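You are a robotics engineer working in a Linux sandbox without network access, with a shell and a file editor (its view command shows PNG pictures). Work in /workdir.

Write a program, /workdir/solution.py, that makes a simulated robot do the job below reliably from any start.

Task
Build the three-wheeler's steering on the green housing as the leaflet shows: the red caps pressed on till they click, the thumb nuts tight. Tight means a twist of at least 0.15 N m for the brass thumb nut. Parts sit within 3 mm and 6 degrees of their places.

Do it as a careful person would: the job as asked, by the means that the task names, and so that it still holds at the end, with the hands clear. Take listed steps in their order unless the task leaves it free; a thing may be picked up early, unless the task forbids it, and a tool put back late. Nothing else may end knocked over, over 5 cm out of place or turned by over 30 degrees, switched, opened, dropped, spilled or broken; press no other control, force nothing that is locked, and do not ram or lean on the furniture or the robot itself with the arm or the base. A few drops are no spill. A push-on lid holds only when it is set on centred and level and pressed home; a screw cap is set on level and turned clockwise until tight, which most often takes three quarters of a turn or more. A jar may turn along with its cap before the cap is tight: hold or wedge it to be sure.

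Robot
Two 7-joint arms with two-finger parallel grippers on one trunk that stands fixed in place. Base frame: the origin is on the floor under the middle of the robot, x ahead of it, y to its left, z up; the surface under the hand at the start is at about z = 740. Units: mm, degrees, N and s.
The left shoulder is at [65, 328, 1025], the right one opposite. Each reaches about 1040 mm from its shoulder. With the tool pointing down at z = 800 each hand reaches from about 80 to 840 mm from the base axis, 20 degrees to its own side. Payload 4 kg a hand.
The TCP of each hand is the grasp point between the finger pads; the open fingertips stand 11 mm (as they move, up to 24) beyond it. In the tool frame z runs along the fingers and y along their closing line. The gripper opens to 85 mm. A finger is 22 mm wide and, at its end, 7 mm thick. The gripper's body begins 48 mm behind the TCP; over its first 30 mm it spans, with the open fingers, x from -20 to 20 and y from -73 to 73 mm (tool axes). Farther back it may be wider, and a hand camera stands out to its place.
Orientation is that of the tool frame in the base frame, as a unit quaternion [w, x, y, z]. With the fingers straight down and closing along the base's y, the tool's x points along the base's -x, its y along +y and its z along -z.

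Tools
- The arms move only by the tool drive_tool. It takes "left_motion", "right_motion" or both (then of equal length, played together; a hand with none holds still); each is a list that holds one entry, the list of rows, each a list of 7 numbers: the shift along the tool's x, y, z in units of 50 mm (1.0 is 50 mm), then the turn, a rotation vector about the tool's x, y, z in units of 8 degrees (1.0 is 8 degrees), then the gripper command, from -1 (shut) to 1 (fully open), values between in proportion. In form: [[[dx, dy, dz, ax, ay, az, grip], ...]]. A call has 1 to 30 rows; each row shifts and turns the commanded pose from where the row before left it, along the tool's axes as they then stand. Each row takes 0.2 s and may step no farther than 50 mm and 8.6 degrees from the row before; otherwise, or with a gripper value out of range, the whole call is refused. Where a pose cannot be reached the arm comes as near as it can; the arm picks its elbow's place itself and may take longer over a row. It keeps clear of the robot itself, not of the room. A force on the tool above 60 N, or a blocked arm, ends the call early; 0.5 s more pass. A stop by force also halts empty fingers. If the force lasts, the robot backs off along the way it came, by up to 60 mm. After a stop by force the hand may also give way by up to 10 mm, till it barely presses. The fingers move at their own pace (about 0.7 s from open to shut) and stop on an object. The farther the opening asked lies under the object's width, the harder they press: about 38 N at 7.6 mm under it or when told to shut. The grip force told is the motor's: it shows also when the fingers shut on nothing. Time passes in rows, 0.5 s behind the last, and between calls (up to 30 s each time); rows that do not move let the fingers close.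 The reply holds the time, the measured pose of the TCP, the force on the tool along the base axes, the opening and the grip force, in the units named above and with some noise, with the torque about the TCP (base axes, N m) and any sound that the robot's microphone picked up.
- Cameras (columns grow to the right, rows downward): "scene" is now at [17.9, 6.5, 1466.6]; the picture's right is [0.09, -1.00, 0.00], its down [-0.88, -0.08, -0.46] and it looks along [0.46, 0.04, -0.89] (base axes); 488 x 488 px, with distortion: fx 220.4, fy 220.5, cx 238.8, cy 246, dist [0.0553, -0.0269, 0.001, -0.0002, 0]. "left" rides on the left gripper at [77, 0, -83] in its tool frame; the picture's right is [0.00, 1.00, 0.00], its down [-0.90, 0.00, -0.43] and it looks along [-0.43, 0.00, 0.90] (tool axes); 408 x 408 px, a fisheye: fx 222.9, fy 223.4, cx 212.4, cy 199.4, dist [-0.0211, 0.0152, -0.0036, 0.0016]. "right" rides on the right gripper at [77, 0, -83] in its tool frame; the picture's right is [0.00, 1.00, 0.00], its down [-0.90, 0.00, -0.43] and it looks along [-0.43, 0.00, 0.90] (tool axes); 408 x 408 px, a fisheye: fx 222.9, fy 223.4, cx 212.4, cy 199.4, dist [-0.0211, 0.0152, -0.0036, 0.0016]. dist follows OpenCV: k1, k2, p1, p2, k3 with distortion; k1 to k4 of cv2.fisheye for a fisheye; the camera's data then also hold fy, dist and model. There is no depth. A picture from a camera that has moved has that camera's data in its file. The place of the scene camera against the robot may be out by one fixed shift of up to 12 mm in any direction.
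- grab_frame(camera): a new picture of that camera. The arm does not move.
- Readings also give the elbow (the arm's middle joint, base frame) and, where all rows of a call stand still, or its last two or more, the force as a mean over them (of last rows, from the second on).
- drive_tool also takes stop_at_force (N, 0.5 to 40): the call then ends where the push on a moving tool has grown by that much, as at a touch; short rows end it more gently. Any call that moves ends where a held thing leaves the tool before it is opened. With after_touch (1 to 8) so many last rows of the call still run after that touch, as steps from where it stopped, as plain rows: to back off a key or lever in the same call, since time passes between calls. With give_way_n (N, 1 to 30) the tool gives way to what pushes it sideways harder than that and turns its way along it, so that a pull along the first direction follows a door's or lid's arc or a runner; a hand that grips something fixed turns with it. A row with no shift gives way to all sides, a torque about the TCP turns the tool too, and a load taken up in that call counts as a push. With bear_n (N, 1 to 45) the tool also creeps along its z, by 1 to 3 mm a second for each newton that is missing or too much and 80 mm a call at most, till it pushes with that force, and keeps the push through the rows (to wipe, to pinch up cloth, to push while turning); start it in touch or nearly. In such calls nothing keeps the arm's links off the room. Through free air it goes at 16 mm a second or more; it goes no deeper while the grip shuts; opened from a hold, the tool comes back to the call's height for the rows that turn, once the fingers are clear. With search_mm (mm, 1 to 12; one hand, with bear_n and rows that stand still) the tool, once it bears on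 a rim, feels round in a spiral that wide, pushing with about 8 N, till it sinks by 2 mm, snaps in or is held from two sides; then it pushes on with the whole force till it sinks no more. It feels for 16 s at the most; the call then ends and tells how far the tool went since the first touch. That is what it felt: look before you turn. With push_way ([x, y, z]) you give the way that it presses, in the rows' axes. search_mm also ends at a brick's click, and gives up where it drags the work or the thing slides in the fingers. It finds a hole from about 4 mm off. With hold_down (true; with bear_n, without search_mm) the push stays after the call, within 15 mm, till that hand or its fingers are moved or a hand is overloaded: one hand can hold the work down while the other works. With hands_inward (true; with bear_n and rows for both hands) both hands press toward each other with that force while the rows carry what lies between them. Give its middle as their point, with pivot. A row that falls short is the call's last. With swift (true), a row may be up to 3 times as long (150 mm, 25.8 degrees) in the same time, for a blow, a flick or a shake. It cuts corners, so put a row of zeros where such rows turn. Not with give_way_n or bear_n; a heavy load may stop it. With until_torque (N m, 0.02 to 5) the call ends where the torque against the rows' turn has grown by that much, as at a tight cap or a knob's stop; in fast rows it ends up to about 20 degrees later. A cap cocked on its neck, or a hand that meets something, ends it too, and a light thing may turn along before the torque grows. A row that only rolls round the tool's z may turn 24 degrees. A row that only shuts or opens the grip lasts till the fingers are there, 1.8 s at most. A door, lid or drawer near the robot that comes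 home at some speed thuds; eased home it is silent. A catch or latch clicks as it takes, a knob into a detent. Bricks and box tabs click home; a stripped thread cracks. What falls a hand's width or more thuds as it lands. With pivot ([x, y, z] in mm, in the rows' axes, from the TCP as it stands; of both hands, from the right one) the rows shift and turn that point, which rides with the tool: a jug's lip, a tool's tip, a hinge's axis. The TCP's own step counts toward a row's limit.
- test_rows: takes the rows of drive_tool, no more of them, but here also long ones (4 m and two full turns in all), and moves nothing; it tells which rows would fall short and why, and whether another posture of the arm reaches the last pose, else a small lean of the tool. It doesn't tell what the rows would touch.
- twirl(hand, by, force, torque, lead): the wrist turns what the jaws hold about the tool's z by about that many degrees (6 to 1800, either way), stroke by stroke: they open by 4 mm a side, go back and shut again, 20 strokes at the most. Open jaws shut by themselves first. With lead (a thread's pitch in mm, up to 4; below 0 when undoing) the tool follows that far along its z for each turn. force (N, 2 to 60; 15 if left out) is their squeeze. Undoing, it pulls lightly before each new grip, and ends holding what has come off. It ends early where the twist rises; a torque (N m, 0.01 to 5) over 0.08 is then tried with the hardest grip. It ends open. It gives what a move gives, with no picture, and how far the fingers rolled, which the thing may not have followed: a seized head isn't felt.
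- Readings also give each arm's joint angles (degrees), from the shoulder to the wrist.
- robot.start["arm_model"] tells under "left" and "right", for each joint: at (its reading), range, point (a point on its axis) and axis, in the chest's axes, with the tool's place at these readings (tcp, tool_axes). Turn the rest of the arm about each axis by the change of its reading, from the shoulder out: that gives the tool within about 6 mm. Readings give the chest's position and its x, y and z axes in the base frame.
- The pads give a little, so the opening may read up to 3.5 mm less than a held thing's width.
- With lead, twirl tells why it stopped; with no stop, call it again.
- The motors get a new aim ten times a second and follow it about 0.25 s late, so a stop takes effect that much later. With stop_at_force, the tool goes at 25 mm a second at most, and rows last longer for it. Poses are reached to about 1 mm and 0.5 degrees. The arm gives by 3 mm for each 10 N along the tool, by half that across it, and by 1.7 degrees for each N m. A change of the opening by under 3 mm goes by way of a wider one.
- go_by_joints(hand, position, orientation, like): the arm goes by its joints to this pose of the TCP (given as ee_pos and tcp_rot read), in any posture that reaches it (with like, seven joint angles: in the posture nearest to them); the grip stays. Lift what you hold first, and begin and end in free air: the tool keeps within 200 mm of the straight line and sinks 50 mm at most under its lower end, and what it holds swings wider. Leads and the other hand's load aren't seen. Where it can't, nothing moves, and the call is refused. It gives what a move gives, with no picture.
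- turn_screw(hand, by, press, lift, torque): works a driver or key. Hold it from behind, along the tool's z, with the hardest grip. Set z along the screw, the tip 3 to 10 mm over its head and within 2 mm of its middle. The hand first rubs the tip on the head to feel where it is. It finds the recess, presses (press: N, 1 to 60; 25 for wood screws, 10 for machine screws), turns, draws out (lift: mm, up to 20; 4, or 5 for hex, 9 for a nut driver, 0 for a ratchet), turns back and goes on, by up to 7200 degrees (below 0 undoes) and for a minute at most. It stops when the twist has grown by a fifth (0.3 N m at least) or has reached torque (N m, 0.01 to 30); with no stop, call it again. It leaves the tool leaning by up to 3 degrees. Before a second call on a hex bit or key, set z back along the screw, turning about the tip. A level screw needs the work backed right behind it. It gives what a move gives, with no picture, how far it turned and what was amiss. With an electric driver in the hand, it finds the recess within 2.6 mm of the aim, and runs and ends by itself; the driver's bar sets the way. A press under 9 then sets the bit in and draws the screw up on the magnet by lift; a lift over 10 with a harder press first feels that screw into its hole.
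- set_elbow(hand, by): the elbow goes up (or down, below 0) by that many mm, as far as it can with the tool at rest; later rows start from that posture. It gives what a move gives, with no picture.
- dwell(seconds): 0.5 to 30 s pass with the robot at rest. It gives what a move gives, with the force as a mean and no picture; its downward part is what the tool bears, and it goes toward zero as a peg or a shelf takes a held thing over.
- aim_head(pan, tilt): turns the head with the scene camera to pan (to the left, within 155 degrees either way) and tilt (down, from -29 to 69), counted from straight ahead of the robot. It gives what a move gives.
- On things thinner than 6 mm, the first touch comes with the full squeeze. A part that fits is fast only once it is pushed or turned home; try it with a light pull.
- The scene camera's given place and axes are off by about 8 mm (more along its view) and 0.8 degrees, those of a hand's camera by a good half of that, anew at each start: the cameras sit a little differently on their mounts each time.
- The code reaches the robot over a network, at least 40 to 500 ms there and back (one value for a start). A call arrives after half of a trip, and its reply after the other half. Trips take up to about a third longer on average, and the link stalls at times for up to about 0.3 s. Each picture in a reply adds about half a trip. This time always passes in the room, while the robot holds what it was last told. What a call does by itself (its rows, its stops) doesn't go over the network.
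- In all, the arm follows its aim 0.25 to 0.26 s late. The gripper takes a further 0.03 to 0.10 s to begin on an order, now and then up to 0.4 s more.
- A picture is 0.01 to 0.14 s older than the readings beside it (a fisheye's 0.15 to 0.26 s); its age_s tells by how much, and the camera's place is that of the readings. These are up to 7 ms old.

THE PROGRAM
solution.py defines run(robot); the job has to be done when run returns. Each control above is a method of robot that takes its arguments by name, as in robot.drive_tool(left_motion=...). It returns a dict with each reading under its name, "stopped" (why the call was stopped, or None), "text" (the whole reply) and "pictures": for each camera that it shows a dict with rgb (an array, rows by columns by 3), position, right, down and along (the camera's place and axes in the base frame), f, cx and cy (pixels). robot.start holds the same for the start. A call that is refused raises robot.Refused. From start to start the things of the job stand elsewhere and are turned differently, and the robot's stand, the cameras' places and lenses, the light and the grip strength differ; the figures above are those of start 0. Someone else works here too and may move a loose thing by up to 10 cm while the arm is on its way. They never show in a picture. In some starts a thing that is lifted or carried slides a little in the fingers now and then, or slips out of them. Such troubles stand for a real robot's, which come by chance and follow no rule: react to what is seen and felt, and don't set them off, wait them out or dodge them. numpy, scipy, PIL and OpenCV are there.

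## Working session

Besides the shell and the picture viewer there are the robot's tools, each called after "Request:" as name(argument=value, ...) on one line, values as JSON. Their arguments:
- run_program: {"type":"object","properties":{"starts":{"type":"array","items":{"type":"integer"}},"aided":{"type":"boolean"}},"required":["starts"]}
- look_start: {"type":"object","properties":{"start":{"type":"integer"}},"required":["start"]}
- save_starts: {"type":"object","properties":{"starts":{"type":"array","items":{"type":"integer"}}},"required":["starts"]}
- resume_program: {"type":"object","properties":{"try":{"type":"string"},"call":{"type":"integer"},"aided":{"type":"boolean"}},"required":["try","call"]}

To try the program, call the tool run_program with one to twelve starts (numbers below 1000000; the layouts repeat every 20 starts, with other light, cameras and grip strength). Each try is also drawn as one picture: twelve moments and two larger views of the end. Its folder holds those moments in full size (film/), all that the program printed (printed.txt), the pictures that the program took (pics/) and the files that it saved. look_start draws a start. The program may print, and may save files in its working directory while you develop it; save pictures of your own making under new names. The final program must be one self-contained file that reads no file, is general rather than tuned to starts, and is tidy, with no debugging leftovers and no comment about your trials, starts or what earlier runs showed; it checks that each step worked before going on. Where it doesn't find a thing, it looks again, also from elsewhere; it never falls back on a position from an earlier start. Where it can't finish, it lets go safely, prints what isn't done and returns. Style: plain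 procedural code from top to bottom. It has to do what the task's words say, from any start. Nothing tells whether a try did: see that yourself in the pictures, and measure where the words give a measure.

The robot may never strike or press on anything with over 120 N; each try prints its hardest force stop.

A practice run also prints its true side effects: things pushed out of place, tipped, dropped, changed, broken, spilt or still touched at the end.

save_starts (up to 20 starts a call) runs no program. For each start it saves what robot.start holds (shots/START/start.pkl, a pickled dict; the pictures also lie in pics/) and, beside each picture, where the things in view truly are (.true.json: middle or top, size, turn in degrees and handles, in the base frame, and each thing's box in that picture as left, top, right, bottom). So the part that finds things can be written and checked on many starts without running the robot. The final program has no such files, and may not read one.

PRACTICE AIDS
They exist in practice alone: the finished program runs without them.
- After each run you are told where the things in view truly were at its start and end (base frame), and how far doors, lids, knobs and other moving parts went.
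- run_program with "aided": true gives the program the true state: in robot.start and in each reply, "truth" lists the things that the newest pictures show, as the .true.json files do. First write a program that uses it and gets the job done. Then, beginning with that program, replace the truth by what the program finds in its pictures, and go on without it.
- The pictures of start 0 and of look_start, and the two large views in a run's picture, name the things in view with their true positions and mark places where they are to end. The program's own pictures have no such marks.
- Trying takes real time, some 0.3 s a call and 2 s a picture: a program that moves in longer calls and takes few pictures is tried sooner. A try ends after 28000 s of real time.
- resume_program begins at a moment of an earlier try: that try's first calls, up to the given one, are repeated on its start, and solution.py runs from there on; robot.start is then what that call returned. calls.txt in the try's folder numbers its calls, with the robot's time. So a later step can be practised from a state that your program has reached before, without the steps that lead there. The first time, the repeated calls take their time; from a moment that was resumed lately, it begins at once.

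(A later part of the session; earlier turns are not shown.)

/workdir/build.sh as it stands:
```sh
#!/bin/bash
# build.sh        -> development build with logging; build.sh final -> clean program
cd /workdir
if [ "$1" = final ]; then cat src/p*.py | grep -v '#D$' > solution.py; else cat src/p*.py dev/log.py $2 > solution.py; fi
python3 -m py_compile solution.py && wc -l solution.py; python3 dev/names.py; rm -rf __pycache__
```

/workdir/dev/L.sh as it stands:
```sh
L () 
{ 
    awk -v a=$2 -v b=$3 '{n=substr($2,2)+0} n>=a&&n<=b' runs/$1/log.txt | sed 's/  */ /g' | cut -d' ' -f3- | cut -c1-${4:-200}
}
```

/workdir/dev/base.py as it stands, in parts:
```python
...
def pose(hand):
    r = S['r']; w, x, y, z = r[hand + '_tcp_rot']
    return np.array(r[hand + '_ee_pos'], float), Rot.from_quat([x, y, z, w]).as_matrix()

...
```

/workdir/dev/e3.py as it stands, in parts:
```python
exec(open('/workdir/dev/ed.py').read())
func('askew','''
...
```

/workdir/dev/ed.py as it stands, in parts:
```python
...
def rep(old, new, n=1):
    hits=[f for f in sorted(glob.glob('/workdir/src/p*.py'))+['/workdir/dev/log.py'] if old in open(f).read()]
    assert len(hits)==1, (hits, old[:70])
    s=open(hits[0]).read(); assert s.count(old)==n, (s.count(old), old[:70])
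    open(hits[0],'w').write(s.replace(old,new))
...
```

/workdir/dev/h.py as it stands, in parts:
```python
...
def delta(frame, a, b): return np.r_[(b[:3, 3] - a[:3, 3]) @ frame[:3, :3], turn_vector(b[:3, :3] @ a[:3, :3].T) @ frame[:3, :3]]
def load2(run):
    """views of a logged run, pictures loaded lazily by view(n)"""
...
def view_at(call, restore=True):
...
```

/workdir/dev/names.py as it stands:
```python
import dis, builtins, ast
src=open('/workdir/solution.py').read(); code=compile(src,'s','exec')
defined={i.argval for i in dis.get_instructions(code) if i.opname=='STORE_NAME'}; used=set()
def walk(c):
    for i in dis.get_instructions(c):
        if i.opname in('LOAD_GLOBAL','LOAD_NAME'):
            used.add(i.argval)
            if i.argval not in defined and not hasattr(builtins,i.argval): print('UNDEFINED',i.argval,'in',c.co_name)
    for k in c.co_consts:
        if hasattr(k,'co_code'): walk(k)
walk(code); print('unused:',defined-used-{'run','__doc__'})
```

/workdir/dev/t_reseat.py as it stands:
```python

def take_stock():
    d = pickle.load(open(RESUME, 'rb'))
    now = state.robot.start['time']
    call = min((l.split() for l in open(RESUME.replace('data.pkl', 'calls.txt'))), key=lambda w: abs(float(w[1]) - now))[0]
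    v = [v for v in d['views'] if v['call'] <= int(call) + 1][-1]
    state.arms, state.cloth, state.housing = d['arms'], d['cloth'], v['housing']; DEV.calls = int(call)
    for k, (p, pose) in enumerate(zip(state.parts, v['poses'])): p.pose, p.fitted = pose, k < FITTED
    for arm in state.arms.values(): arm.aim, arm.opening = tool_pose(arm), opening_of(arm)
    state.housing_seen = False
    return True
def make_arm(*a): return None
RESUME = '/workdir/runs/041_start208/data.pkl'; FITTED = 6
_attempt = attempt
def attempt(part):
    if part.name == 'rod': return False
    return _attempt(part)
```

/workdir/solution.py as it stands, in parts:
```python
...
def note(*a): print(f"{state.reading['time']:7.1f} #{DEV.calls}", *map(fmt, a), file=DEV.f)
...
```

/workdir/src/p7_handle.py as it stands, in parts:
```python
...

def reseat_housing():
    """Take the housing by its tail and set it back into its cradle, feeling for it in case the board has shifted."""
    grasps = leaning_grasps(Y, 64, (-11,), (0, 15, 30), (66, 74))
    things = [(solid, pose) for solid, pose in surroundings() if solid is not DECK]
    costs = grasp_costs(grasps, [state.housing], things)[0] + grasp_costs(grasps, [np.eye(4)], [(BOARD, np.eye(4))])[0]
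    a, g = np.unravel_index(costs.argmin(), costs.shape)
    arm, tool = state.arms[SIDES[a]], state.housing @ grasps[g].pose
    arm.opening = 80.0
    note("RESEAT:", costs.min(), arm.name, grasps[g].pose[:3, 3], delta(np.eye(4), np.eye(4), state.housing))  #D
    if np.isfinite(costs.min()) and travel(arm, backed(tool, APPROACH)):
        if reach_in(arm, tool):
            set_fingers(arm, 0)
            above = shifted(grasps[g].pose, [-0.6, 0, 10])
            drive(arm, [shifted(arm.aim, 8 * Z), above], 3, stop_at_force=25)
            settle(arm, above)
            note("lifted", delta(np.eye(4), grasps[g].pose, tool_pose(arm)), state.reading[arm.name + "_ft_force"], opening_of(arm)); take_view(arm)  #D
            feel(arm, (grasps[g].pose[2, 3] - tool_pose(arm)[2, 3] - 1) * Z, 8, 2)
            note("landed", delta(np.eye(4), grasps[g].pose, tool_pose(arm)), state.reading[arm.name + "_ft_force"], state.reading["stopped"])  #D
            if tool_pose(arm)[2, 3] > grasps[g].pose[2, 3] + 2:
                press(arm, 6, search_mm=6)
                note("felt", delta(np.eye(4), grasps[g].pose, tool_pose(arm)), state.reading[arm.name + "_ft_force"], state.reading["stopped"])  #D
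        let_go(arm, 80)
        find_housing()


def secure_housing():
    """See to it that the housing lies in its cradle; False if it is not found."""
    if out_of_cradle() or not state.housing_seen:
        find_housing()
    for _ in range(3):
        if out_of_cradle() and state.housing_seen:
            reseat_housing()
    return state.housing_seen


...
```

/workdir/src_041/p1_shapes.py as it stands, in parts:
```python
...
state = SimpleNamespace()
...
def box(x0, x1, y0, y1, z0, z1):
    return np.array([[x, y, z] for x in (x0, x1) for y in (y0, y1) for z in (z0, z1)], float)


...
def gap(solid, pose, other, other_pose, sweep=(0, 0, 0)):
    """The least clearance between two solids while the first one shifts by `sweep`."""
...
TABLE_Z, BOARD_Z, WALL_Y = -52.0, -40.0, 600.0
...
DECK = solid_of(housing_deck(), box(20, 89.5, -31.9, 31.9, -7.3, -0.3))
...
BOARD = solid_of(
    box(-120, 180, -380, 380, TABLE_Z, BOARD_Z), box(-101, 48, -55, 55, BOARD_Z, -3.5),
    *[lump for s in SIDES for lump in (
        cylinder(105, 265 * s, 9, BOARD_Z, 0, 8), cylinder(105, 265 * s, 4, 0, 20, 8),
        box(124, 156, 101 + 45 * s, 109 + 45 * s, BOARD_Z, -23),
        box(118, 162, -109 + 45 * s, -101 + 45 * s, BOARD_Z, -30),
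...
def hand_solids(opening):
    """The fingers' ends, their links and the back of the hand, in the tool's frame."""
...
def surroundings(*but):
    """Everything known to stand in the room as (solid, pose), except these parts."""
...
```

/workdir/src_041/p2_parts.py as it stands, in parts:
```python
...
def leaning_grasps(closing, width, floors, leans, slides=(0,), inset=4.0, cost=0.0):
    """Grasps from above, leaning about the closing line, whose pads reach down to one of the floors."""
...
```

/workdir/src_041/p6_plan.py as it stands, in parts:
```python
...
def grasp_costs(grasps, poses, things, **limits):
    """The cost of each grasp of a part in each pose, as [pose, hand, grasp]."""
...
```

```bash
cd /workdir; sed -n 1,110p src/p6_plan.py
```

```text
# ---------------------------------------------------------------- choosing grasps

APPROACH = 55.0
REGRASP_COST = 4.0
FACE_TO_FACE, EDGE_TO_EDGE = (X, Y, Z), (X + Y, X - Y, X + Z, X - Z, Y + Z, Y - Z)
PADS_BELOW = {"plate": 12, "bush": 6, "cap": 5, "nut": 3}
SPOTS = ([(x, y) for x in (-175, -215, -260) for y in range(-400, 401, 100)]
         + [(15, y * s) for y in (180, 290, 470) for s in SIDES])


def reach_costs(arm, tools, lean=73, back=APPROACH):
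    """How awkward each tool pose is for this arm; infinite if out of reach or leaning over too far."""
    leans = np.degrees(np.arccos(np.clip(-tools[..., 2, 2], -1, 1)))
    worst = strain(arm, np.array([tools, pose_of(25 * Z) @ tools, tools @ pose_of(-back * Z)])).max(0)
    return np.where(leans > lean, np.inf, 3 * worst ** 2 + (leans / 45) ** 2)


def least_room(tool, width, spare, things, enough=0.3):
    """The hand's least clearance as it comes to this pose, open by `spare` more than `width`, and closes there.

    The check ends as soon as the clearance is not enough.
    """
    way, room = -APPROACH * tool[:3, 2], np.inf
    hard = [(solid, pose) for solid, pose in things if not any(solid is cloth for cloth in state.cloth)]
    fingers, links, back = hand_solids(width + spare + 1)
    for solid, pose, near, sweep, margin in ((back, tool, things, way, 6), (fingers, tool, hard, way, 0),
                                             (links, tool, things, way, 1.5),
                                             (fingers, shifted(tool, way), hard, 90 * Z, 0)):
        room = min(room, clearance(solid, pose, near, sweep) - margin)
        if room <= enough:
            return room
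    between = clearance(hand_solids(width - 2)[0], backed(tool, 1), hard)
    return min(room, max(between, 4 * between))


def hand_room(tool, width, things):
    """How much wider than `width` the fingers can open on their way to this pose, and the cost of the tightness."""
    for spare, cost in ((16, 0), (9, 0.4), (4.5, 1.5)):
        room = least_room(tool, width, spare, things)
        if room > 0.3:
            return spare, cost + max(0, 1 - room / 4)
        if room < -7:
            break
    return 0, np.inf


def grasp_costs(grasps, poses, things, **limits):
    """The cost of each grasp of a part in each pose, as [pose, hand, grasp]."""
    tools = np.asarray(poses)[:, None] @ [grasp.pose for grasp in grasps]
    costs = (np.stack([reach_costs(arm, tools, **limits) for arm in state.arms.values()], 1)
             + [grasp.cost / 2 for grasp in grasps])
    for p, g in np.argwhere(np.isfinite(costs.min(1))):
        costs[p, :, g] += hand_room(tools[p, g], grasps[g].width, things)[1]
    return costs


def askew(grasp, by):
    """A deep wheel grasp begun this many degrees out of the wheel's plane: the squeeze then rights the wheel."""
    depth, skew = 37.3 - DEEP_GRIP, np.radians(by)
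    width = 12 + 12 / np.cos(skew) + (depth + 12 * skew) * np.tan(skew)
    way = np.sign(grasp.pose[1, 1] * grasp.pose[1, 3])
    change = turned_about(np.eye(4), (fingertip(24) - depth) * Z, turn(X, way * by))
    change = change @ pose_of([0, way * (width / 2 - 12), 12 * skew + fingertip(24) - fingertip(width)])
    return new_grasp(grasp.pose @ change, width, grasp.cost + 1.4 + (by / 21) ** 2 if grasp.kind == "deep" else np.inf)


def ways_to_pick(part):
    """The part's like poses, each with the grasps as they are begun (more askew once it is stuck), and their costs."""
    poses, things = part.pose @ part.turns, surroundings(part)
    ways, costs = [(pose, part.grasps) for pose in poses], [grasp_costs(part.grasps, poses, things)]
    for by in (12, 24, 36, 42)[:3 + part.stuck] if part.name == "knuckle" else ():
        ways.append((part.pose, [askew(grasp, by) for grasp in part.grasps]))
        costs.append(grasp_costs(ways[-1][1], poses, things))
    return ways, np.vstack(costs)


def free_spots(part):
    space = solid_of(cylinder(0, 0, radius_of(part) + 8, 4, 90, 12))
    things = [thing for thing in surroundings(part) if thing[0] is not TABLE]
    spots = [np.array([*spot, ground([*spot, 0])]) for spot in SPOTS]
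    return [spot for spot in spots if clearance(space, pose_of(spot), things) > 3]


def resting_places(part):
    """Poses in which to put the part down on free ground, the likely cost of each grasp there, and their risks."""
    spots, bare_table, poses, costs, risks = free_spots(part), [(TABLE, pose_of(-TABLE_Z * Z))], [], [], []
    for up, risk in part.stands if spots else []:
        rest = pose_of(rotation=up_turn(unit(up)))
        x, y, _ = apply(rest, part.looks[0][1].middles[0])
        rest = shifted(rest, [-x, -y, PADS_BELOW.get(part.name, 0) - lowest(part, rest)])
        tools = (rest @ part.turns)[:, None] @ [grasp.pose for grasp in part.grasps]
        moves = np.array([pose_of(spot, turn(Z, yaw)) for spot in spots for yaw in range(0, 360, 30)])
        table = np.full((len(moves), 2, len(part.grasps)), np.inf)
        for t, g in np.argwhere(tools[..., 2, 2] < -0.28):
            cost = part.grasps[g].cost / 2 + hand_room(tools[t, g], part.grasps[g].width, bare_table)[1]
            for a, arm in enumerate(state.arms.values()):
                table[:, a, g] = np.minimum(table[:, a, g], cost + reach_costs(arm, moves @ tools[t, g]))
        poses += list(moves @ rest)
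        costs += list(table)
        risks += [risk] * len(moves)
    return poses, np.array(costs), np.array(risks)


def best_move(part, here, at_end, onward=0, rest=None):
    """The cheapest hand and grasp, from their costs here and for each of the part's like poses at the end."""
    totals = here + at_end + onward
    t, a, g = np.unravel_index(totals.argmin(), totals.shape)
    return SimpleNamespace(arm=state.arms[SIDES[a]], grasp=part.grasps[g], choice=(a, g), cost=totals.min(),
                           rest=rest, turn=part.turns[t])
```

```bash
cd /workdir; export OMP_NUM_THREADS=1 OPENBLAS_NUM_THREADS=1; grep -n '!' runs/043_start208/log.txt | cut -c1-200; grep -v "drive_tool$\|grab_frame$" runs/043_start208/calls.txt | cut -c1-200 | head -20; cat > /tmp/a.py <<'E'
exec(open('/workdir/dev/h.py').read())
load2('041_start208')
v=view_at(362)
for k,p in enumerate(state.parts): p.fitted=k<6
print(delta(np.eye(4),np.eye(4),state.housing))
things = [(solid, pose) for solid, pose in surroundings() if solid is not DECK]
for name,grasps in (('tail',leaning_grasps(Y, 64, (-11,-8), (0, 15, 30), (66, 74, 82))),('posts',leaning_grasps(Y,79,(8,),(0,15,30)))):
    a=grasp_costs(grasps, [state.housing], things)[0]; b=grasp_costs(grasps, [np.eye(4)], [(BOARD, np.eye(4))])[0]
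    for g,x,y in zip(grasps,a.T,b.T):
        tool=state.housing@g.pose
        if np.isfinite(y).any(): print(name,g.pose[:3,3],g.pose[:3,2],x,y,[round(float(gap(hand_solids(g.width+5)[0],tool,*t)),1) for t in things[:2]])
E
python3 /tmp/a.py
```

```text
66: 1353.4 #635    ! drive_tool [] stopped in row 15 (right hand): the held thing left the tool; the commanded pose is now th [-0.1, -0.1, -0.2] [1.2, -2.2, 0.8]
1 10.9 s go_by_joints
2 21.1 s go_by_joints
3 22.4 s aim_head
14 41.9 s set_elbow
37 80.3 s set_elbow
41 87.4 s set_elbow
125 231.7 s set_elbow
161 303.4 s set_elbow
165 312.7 s set_elbow
173 327.1 s set_elbow
196 375.8 s set_elbow
202 387.7 s set_elbow
276 546.9 s set_elbow
282 566.3 s set_elbow
332 682.6 s set_elbow
345 714.9 s set_elbow
354 735.6 s set_elbow
425 910.8 s set_elbow
430 922.8 s set_elbow
440 943.3 s set_elbow
[-47.98 -90.38  -7.05  16.96   1.24  -0.18]
tail [64.5   0.   10.13] [ 0.5   0.   -0.87] [inf inf] [6.78 5.19] [21.9, -4.2]
tail [64.5   0.   10.13] [ 0.5   0.   -0.87] [inf inf] [6.78 5.19] [21.9, -4.2]
tail [72.5   0.   10.13] [ 0.5   0.   -0.87] [inf inf] [7.18 5.63] [21.7, -4.4]
tail [72.5   0.   10.13] [ 0.5   0.   -0.87] [inf inf] [7.18 5.63] [21.7, -4.4]
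tail [80.5   0.   10.13] [ 0.5   0.   -0.87] [inf inf] [7.58 6.09] [21.5, -4.6]
tail [80.5   0.   10.13] [ 0.5   0.   -0.87] [inf inf] [7.58 6.09] [21.5, -4.6]
tail [64.5   0.   13.13] [ 0.5   0.   -0.87] [inf inf] [6.92 5.39] [24.7, -1.2]
tail [64.5   0.   13.13] [ 0.5   0.   -0.87] [inf inf] [6.92 5.39] [24.7, -1.2]
tail [72.5   0.   13.13] [ 0.5   0.   -0.87] [inf inf] [7.32 5.83] [24.6, -1.4]
tail [72.5   0.   13.13] [ 0.5   0.   -0.87] [inf inf] [7.32 5.83] [24.6, -1.4]
tail [80.5   0.   13.13] [ 0.5   0.   -0.87] [inf inf] [7.72 6.29] [24.4, -1.6]
tail [80.5   0.   13.13] [ 0.5   0.   -0.87] [inf inf] [7.72 6.29] [24.4, -1.6]
tail [67.96  0.    9.28] [ 0.26  0.   -0.97] [inf inf] [6.03 4.95] [21.2, -4.0]
tail [67.96  0.    9.28] [ 0.26  0.   -0.97] [inf inf] [4.49 4.49] [21.2, -4.0]
tail [75.96  0.    9.28] [ 0.26  0.   -0.97] [inf inf] [6.61 5.5 ] [21.0, -4.2]
tail [75.96  0.    9.28] [ 0.26  0.   -0.97] [inf inf] [4.99 4.99] [21.0, -4.2]
tail [83.96  0.    9.28] [ 0.26  0.   -0.97] [inf inf] [7.19 6.06] [20.8, -4.4]
tail [83.96  0.    9.28] [ 0.26  0.   -0.97] [inf inf] [5.49 5.49] [20.8, -4.4]
tail [67.96  0.   12.28] [ 0.26  0.   -0.97] [inf inf] [6.24 5.16] [24.0, -1.0]
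tail [67.96  0.   12.28] [ 0.26  0.   -0.97] [inf inf] [4.69 4.69] [24.0, -1.0]
tail [75.96  0.   12.28] [ 0.26  0.   -0.97] [inf inf] [6.82 5.71] [23.9, -1.2]
tail [75.96  0.   12.28] [ 0.26  0.   -0.97] [inf inf] [5.19 5.19] [23.9, -1.2]
tail [83.96  0.   12.28] [ 0.26  0.   -0.97] [inf inf] [7.4  6.26] [23.7, -1.4]
tail [83.96  0.   12.28] [ 0.26  0.   -0.97] [inf inf] [5.69 5.69] [23.7, -1.4]
tail [66.    0.    7.04] [ 0.  0. -1.] [inf inf] [7.03  inf] [19.2, -4.3]
tail [66.    0.    7.04] [ 0.  0. -1.] [inf inf] [4.12  inf] [19.2, -4.3]
tail [74.    0.    7.04] [ 0.  0. -1.] [inf inf] [7.57  inf] [19.0, -4.5]
tail [74.    0.    7.04] [ 0.  0. -1.] [inf inf] [4.62  inf] [19.0, -4.5]
tail [82.    0.    7.04] [ 0.  0. -1.] [inf inf] [8.12  inf] [18.8, -4.7]
tail [82.    0.    7.04] [ 0.  0. -1.] [inf inf] [5.12  inf] [18.8, -4.7]
tail [66.    0.   10.04] [ 0.  0. -1.] [inf inf] [7.23  inf] [22.0, -1.3]
tail [66.    0.   10.04] [ 0.  0. -1.] [inf inf] [4.33  inf] [22.0, -1.3]
tail [74.    0.   10.04] [ 0.  0. -1.] [inf inf] [7.77  inf] [21.8, -1.5]
tail [74.    0.   10.04] [ 0.  0. -1.] [inf inf] [4.83  inf] [21.8, -1.5]
tail [82.    0.   10.04] [ 0.  0. -1.] [inf inf] [8.32  inf] [21.7, -1.7]
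tail [82.    0.   10.04] [ 0.  0. -1.] [inf inf] [5.33  inf] [21.7, -1.7]
posts [ 0.8   0.   25.15] [ 0.5   0.   -0.87] [inf inf] [2.8  2.29] [39.8, 17.8]
posts [ 0.8   0.   25.15] [ 0.5   0.   -0.87] [inf inf] [2.8  2.29] [39.8, 17.8]
posts [ 3.14  0.   23.84] [ 0.26  0.   -0.97] [inf inf] [1.32 0.52] [39.1, 17.2]
posts [ 3.14  0.   23.84] [ 0.26  0.   -0.97] [inf inf] [0.36 0.36] [39.1, 17.2]
posts [ 0.    0.   21.45] [ 0.  0. -1.] [inf inf] [2.51 0.89] [37.1, 15.1]
posts [ 0.    0.   21.45] [ 0.  0. -1.] [inf inf] [0. 0.] [37.1, 15.1]
posts [-3.14  0.   23.84] [-0.26  0.   -0.97] [inf inf] [0.36  inf] [39.2, 17.2]
```

```bash
cd /workdir; export OMP_NUM_THREADS=1 OPENBLAS_NUM_THREADS=1; grep -n "BOARD\b" src/*.py | cut -c1-170
cat > /tmp/e.py <<'E'
exec(open('dev/ed.py').read())
rep('''    box(-120, 180, -380, 380, TABLE_Z, BOARD_Z), box(-101, 48, -55, 55, BOARD_Z, -3.5),
''','''    box(-120, 180, -380, 380, TABLE_Z, BOARD_Z), box(-88, 35, -55, 55, BOARD_Z, -8),
    box(-101, -88, -55, 55, BOARD_Z, -3.5), box(35, 48, -55, 55, BOARD_Z, -3.5),
''')
rep('''leaning_grasps(Y, 64, (-11,), (0, 15, 30), (66, 74))''','''leaning_grasps(Y, 64, (-11, -8, -6), (0, 15, 30), (66, 74))''')
rep('''    """See to it that the housing lies in its cradle; False if it is not found."""''','''    """See to it that the housing lies in its cradle; False if it is not found or stays too tipped to work on."""''')
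rep('''            reseat_housing()
    return state.housing_seen
''','''            reseat_housing()
    return state.housing_seen and state.housing[2, 2] > 0.99
''')
E
python3 /tmp/e.py; sed -i 's/(-11,-8), (0, 15, 30), (66, 74, 82)/(-11,-8,-6), (0, 15, 30), (66, 74)/; s/if np.isfinite(y).any()/if np.isfinite(x+y).any()/' /tmp/a.py; python3 /tmp/a.py; grep -n "def screens" -A12 src/p4_vision.py
```

```text
src/p1_shapes.py:182:BOARD = solid_of(
src/p1_shapes.py:223:    things = [(solid, np.eye(4)) for solid in (TABLE, BOARD, LEAFLET, WALLS, *state.cloth)]
src/p2_parts.py:188:    for bounds in np.vstack([BOARD.bounds, DECK.bounds]):
src/p4_vision.py:288:    things = [(FITTINGS, np.eye(4)), (BOARD, np.eye(4))]
src/p5_find.py:87:    sunk = -clearance(part.solid, found.pose, [(TABLE, np.eye(4)), (BOARD, np.eye(4)), (DECK, state.housing)])
src/p7_handle.py:203:    costs = grasp_costs(grasps, [state.housing], things)[0] + grasp_costs(grasps, [np.eye(4)], [(BOARD, np.eye(4))])[0]
[-47.98 -90.38  -7.05  16.96   1.24  -0.18]
tail [64.5   0.   13.13] [ 0.5   0.   -0.87] [6.58  inf] [6.92 5.39] [24.7, 3.1]
tail [64.5   0.   13.13] [ 0.5   0.   -0.87] [6.58  inf] [6.92 5.39] [24.7, 3.1]
tail [72.5   0.   13.13] [ 0.5   0.   -0.87] [6.86  inf] [7.32 5.83] [24.6, 2.9]
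tail [72.5   0.   13.13] [ 0.5   0.   -0.87] [6.86  inf] [7.32 5.83] [24.6, 2.9]
tail [64.5   0.   15.13] [ 0.5   0.   -0.87] [6.8 inf] [7.08 5.59] [26.6, 5.1]
tail [64.5   0.   15.13] [ 0.5   0.   -0.87] [6.8 inf] [7.08 5.59] [26.6, 5.1]
tail [72.5   0.   15.13] [ 0.5   0.   -0.87] [7.08  inf] [7.48 6.03] [26.5, 4.9]
tail [72.5   0.   15.13] [ 0.5   0.   -0.87] [7.08  inf] [7.48 6.03] [26.5, 4.9]
tail [67.96  0.   12.28] [ 0.26  0.   -0.97] [4.95  inf] [6.24 5.16] [24.0, 3.3]
tail [67.96  0.   12.28] [ 0.26  0.   -0.97] [4.81 5.24] [4.69 4.69] [24.0, 3.3]
tail [75.96  0.   12.28] [ 0.26  0.   -0.97] [5.48  inf] [6.82 5.71] [23.9, 2.0]
tail [75.96  0.   12.28] [ 0.26  0.   -0.97] [5.31 5.63] [5.19 5.19] [23.9, 2.0]
tail [67.96  0.   14.28] [ 0.26  0.   -0.97] [5.15  inf] [6.45 5.36] [26.0, 5.3]
tail [67.96  0.   14.28] [ 0.26  0.   -0.97] [5.02 5.42] [4.89 4.89] [26.0, 5.3]
tail [75.96  0.   14.28] [ 0.26  0.   -0.97] [5.69  inf] [7.03 5.91] [25.8, 3.9]
tail [75.96  0.   14.28] [ 0.26  0.   -0.97] [5.51 5.8 ] [5.39 5.39] [25.8, 3.9]
tail [66.    0.   10.04] [ 0.  0. -1.] [5.34  inf] [7.23  inf] [22.0, 3.0]
tail [66.    0.   10.04] [ 0.  0. -1.] [4.81 4.47] [4.33  inf] [22.0, 3.0]
tail [66.    0.   12.04] [ 0.  0. -1.] [5.55  inf] [7.43  inf] [23.9, 5.0]
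tail [66.    0.   12.04] [ 0.  0. -1.] [5.07 4.67] [4.53  inf] [23.9, 5.0]
```

```bash
cd /workdir; ./build.sh dev dev/t_reseat.py
```

```text
2321 solution.py
unused: {'os', 'copy'}
```

Request:
resume_program(try="041_start208", call=321)

```text
start 208: the program ran to its end; ended at 848 s after 87 calls; force stops 0; side effects: none; picture: runs/044_start208/film.png
truly, at the start (base frame, mm): white nylon bush middle [516.0, 281.0, 762.0], turned -90.0 degrees; pink wheel knuckle middle [646.0, 302.0, 782.0], turned -11.0 degrees; yellow return block middle [724.0, 446.0, 760.0], turned 115.0 degrees; white nylon bush middle [516.0, -109.0, 762.0], turned -90.0 degrees; pink wheel knuckle middle [768.0, -277.0, 776.0], turned 39.0 degrees; yellow return block middle [653.0, -28.0, 760.0], turned -16.0 degrees; silver track rod middle [727.0, 211.0, 770.0], turned 66.0 degrees; blue clamp plate middle [726.0, -19.0, 766.0], turned -90.0 degrees; orange reflector middle [497.0, 8.0, 766.0], turned -170.0 degrees; red push-on cap middle [516.0, 341.0, 766.0], turned 90.0 degrees; brass thumb nut middle [516.0, 401.0, 766.0], turned 90.0 degrees; red push-on cap middle [516.0, -169.0, 766.0], turned 90.0 degrees; brass thumb nut middle [516.0, -229.0, 766.0], turned 90.0 degrees; green steering housing middle [588.0, 86.0, 811.0], turned -90.0 degrees; steering board middle [616.0, 86.0, 776.0], turned -90.0 degrees
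truly, at the end (base frame, mm): pink wheel knuckle middle [582.0, 178.0, 807.0], turned -89.0 degrees; yellow return block middle [537.0, 104.0, 800.0], turned 90.0 degrees; white nylon bush middle [587.0, 18.0, 794.0], turned -32.0 degrees; pink wheel knuckle middle [583.0, -7.0, 807.0], turned -90.0 degrees; yellow return block middle [537.0, 67.0, 800.0], turned 90.0 degrees; silver track rod middle [727.0, 211.0, 770.0], turned 66.0 degrees; blue clamp plate middle [726.0, -19.0, 766.0], turned -90.0 degrees; orange reflector middle [509.0, 86.0, 806.0], turned -90.0 degrees; red push-on cap middle [516.0, 341.0, 766.0], turned 90.0 degrees; brass thumb nut middle [516.0, 401.0, 766.0], turned 90.0 degrees; red push-on cap middle [516.0, -169.0, 766.0], turned 90.0 degrees; brass thumb nut middle [516.0, -229.0, 766.0], turned 90.0 degrees; green steering housing middle [588.0, 86.0, 811.0], turned -90.0 degrees; red towel middle [425.0, -659.0, 759.0], its own corners [[329.0, -710.0, 758.0], [354.0, -578.0, 743.0], [364.0, -581.0, 758.0], [449.0, -731.0, 781.0]], 29% lying open; steering board middle [616.0, 86.0, 776.0], turned -90.0 degrees
Not fitted: rod, cap, cap, plate, nut, nut
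```

```bash
cd /workdir; source dev/L.sh; L 044_start208 0 2000 230 | grep -v "elbow\|wallroom\|HOUSING" | head -40
```

```text
#321 checkpoint 6
#321 ===== knuckle -68.00
#330 housing 0.04 -247.77 [ 4.1 -0.1 0. 0. 0. 2.4]
#330 housing 0.83 192.42 [-48.1 -90.5 -7. 17.1 1.2 -0.1]
#330 RESEAT: 9.15 left [66. 0. 10.] [-48.1 -90.5 -7. 17.1 1.2 -0.1]
#346 lifted [-0.4 -1. 10.5 0.3 -0. 0.1] [-0.2, 0.4, -4.1] 64.00
#348 landed [ 0.1 -0.9 6.4 -0.2 0.3 0.1] [0.0, 0.0, -1.2] stopped in row 6 (left hand): the force on the tool changed by as much as was asked; the commanded pose now lies on the row's line, as far along as the tool got
#349 felt [ 0.1 -0.1 -0.4 0. 1.9 0. ] [-1.7, -0.3, -1.2] stopped in row 3 (left hand): it sank and bears again, or is held from two sides; the commanded pose is now the measured one
#359 housing 0.86 327.22 [0.2 0.2 0. 0. 0. 0. ]
#382 examined knuckle [-213.5 -395.3 -8.1] True
#382 examined knuckle [-215.3 -400.4 -7. ] True
#382 ? knuckle [-216.2 -375.9 -21.5] tilt 35 [ 0. -0.6 0.8]
#382 MOVE right 24 deep cost 0.60 stand 0 tool [-0. -0.6 -0.8] rest None
#384 recheck 0.70 64.68 [-0.3 -0.6 0. ]
#392 gripped 24.10 24 [ 0.2 -0.1 0.9]
#394 hold 0.78 94.55 [ 0.1 0.6 0.2 0.3 -1.2 0.1] slid 0.78 95.11 [ 0. 0.6 0.3 0.3 -1.2 0.2]
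#396 housing 0.90 86.76 [ 0.7 -0.5 0. 0. 0. -0.1]
#396 hold 0.85 104.77 [-0.2 -0.3 0.3 0.1 0.4 0.2] slid 0.85 104.95 [-0.2 -0.3 0.3 0.1 0.5 0.2]
#398 lowered [ 0.1 0.2 -0.1 0.2 -0.1 -0.1] [-1.5, 0.6, -0.3] True
#406 housing 0.84 286.11 [ 1. -0.3 0. 0. 0. 0. ]
#406 sits 0.64 218.42 [-0.5 0.7 -0.2 2. -0.1 0.4]
#406 ? knuckle [ -2.8 -92.6 15. ] tilt 2 [0. 0. 1.]
#406 checkpoint 7
#408 END cpu 9.50
```

```bash
cd /workdir; cp -r src src_045; ./build.sh final; grep -c "note(\|#D\|pickle\|truth\|open(" solution.py; awk 'length>120' solution.py | wc -l; grep -n "#" solution.py | head -20; python3 -m pyflakes solution.py 2>&1 | head
```

```text
2182 solution.py
unused: set()
0
0
21:# ---------------------------------------------------------------- poses
80:# ---------------------------------------------------------------- solids
81:# A solid is a union of convex lumps, each given by its corner points.
230:# ---------------------------------------------------------------- the parts
424:# ---------------------------------------------------------------- the arms
665:# ---------------------------------------------------------------- pictures
760:# ---------------------------------------------------------------- fitting outlines
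868:# ---------------------------------------------------------------- the housing and the cameras' mounts
995:# ---------------------------------------------------------------- finding the parts
1312:# ---------------------------------------------------------------- choosing grasps
1589:# ---------------------------------------------------------------- picking and putting down
1736:# ---------------------------------------------------------------- fitting parts
2031:# ---------------------------------------------------------------- the job
python3.13: No module named pyflakes
```

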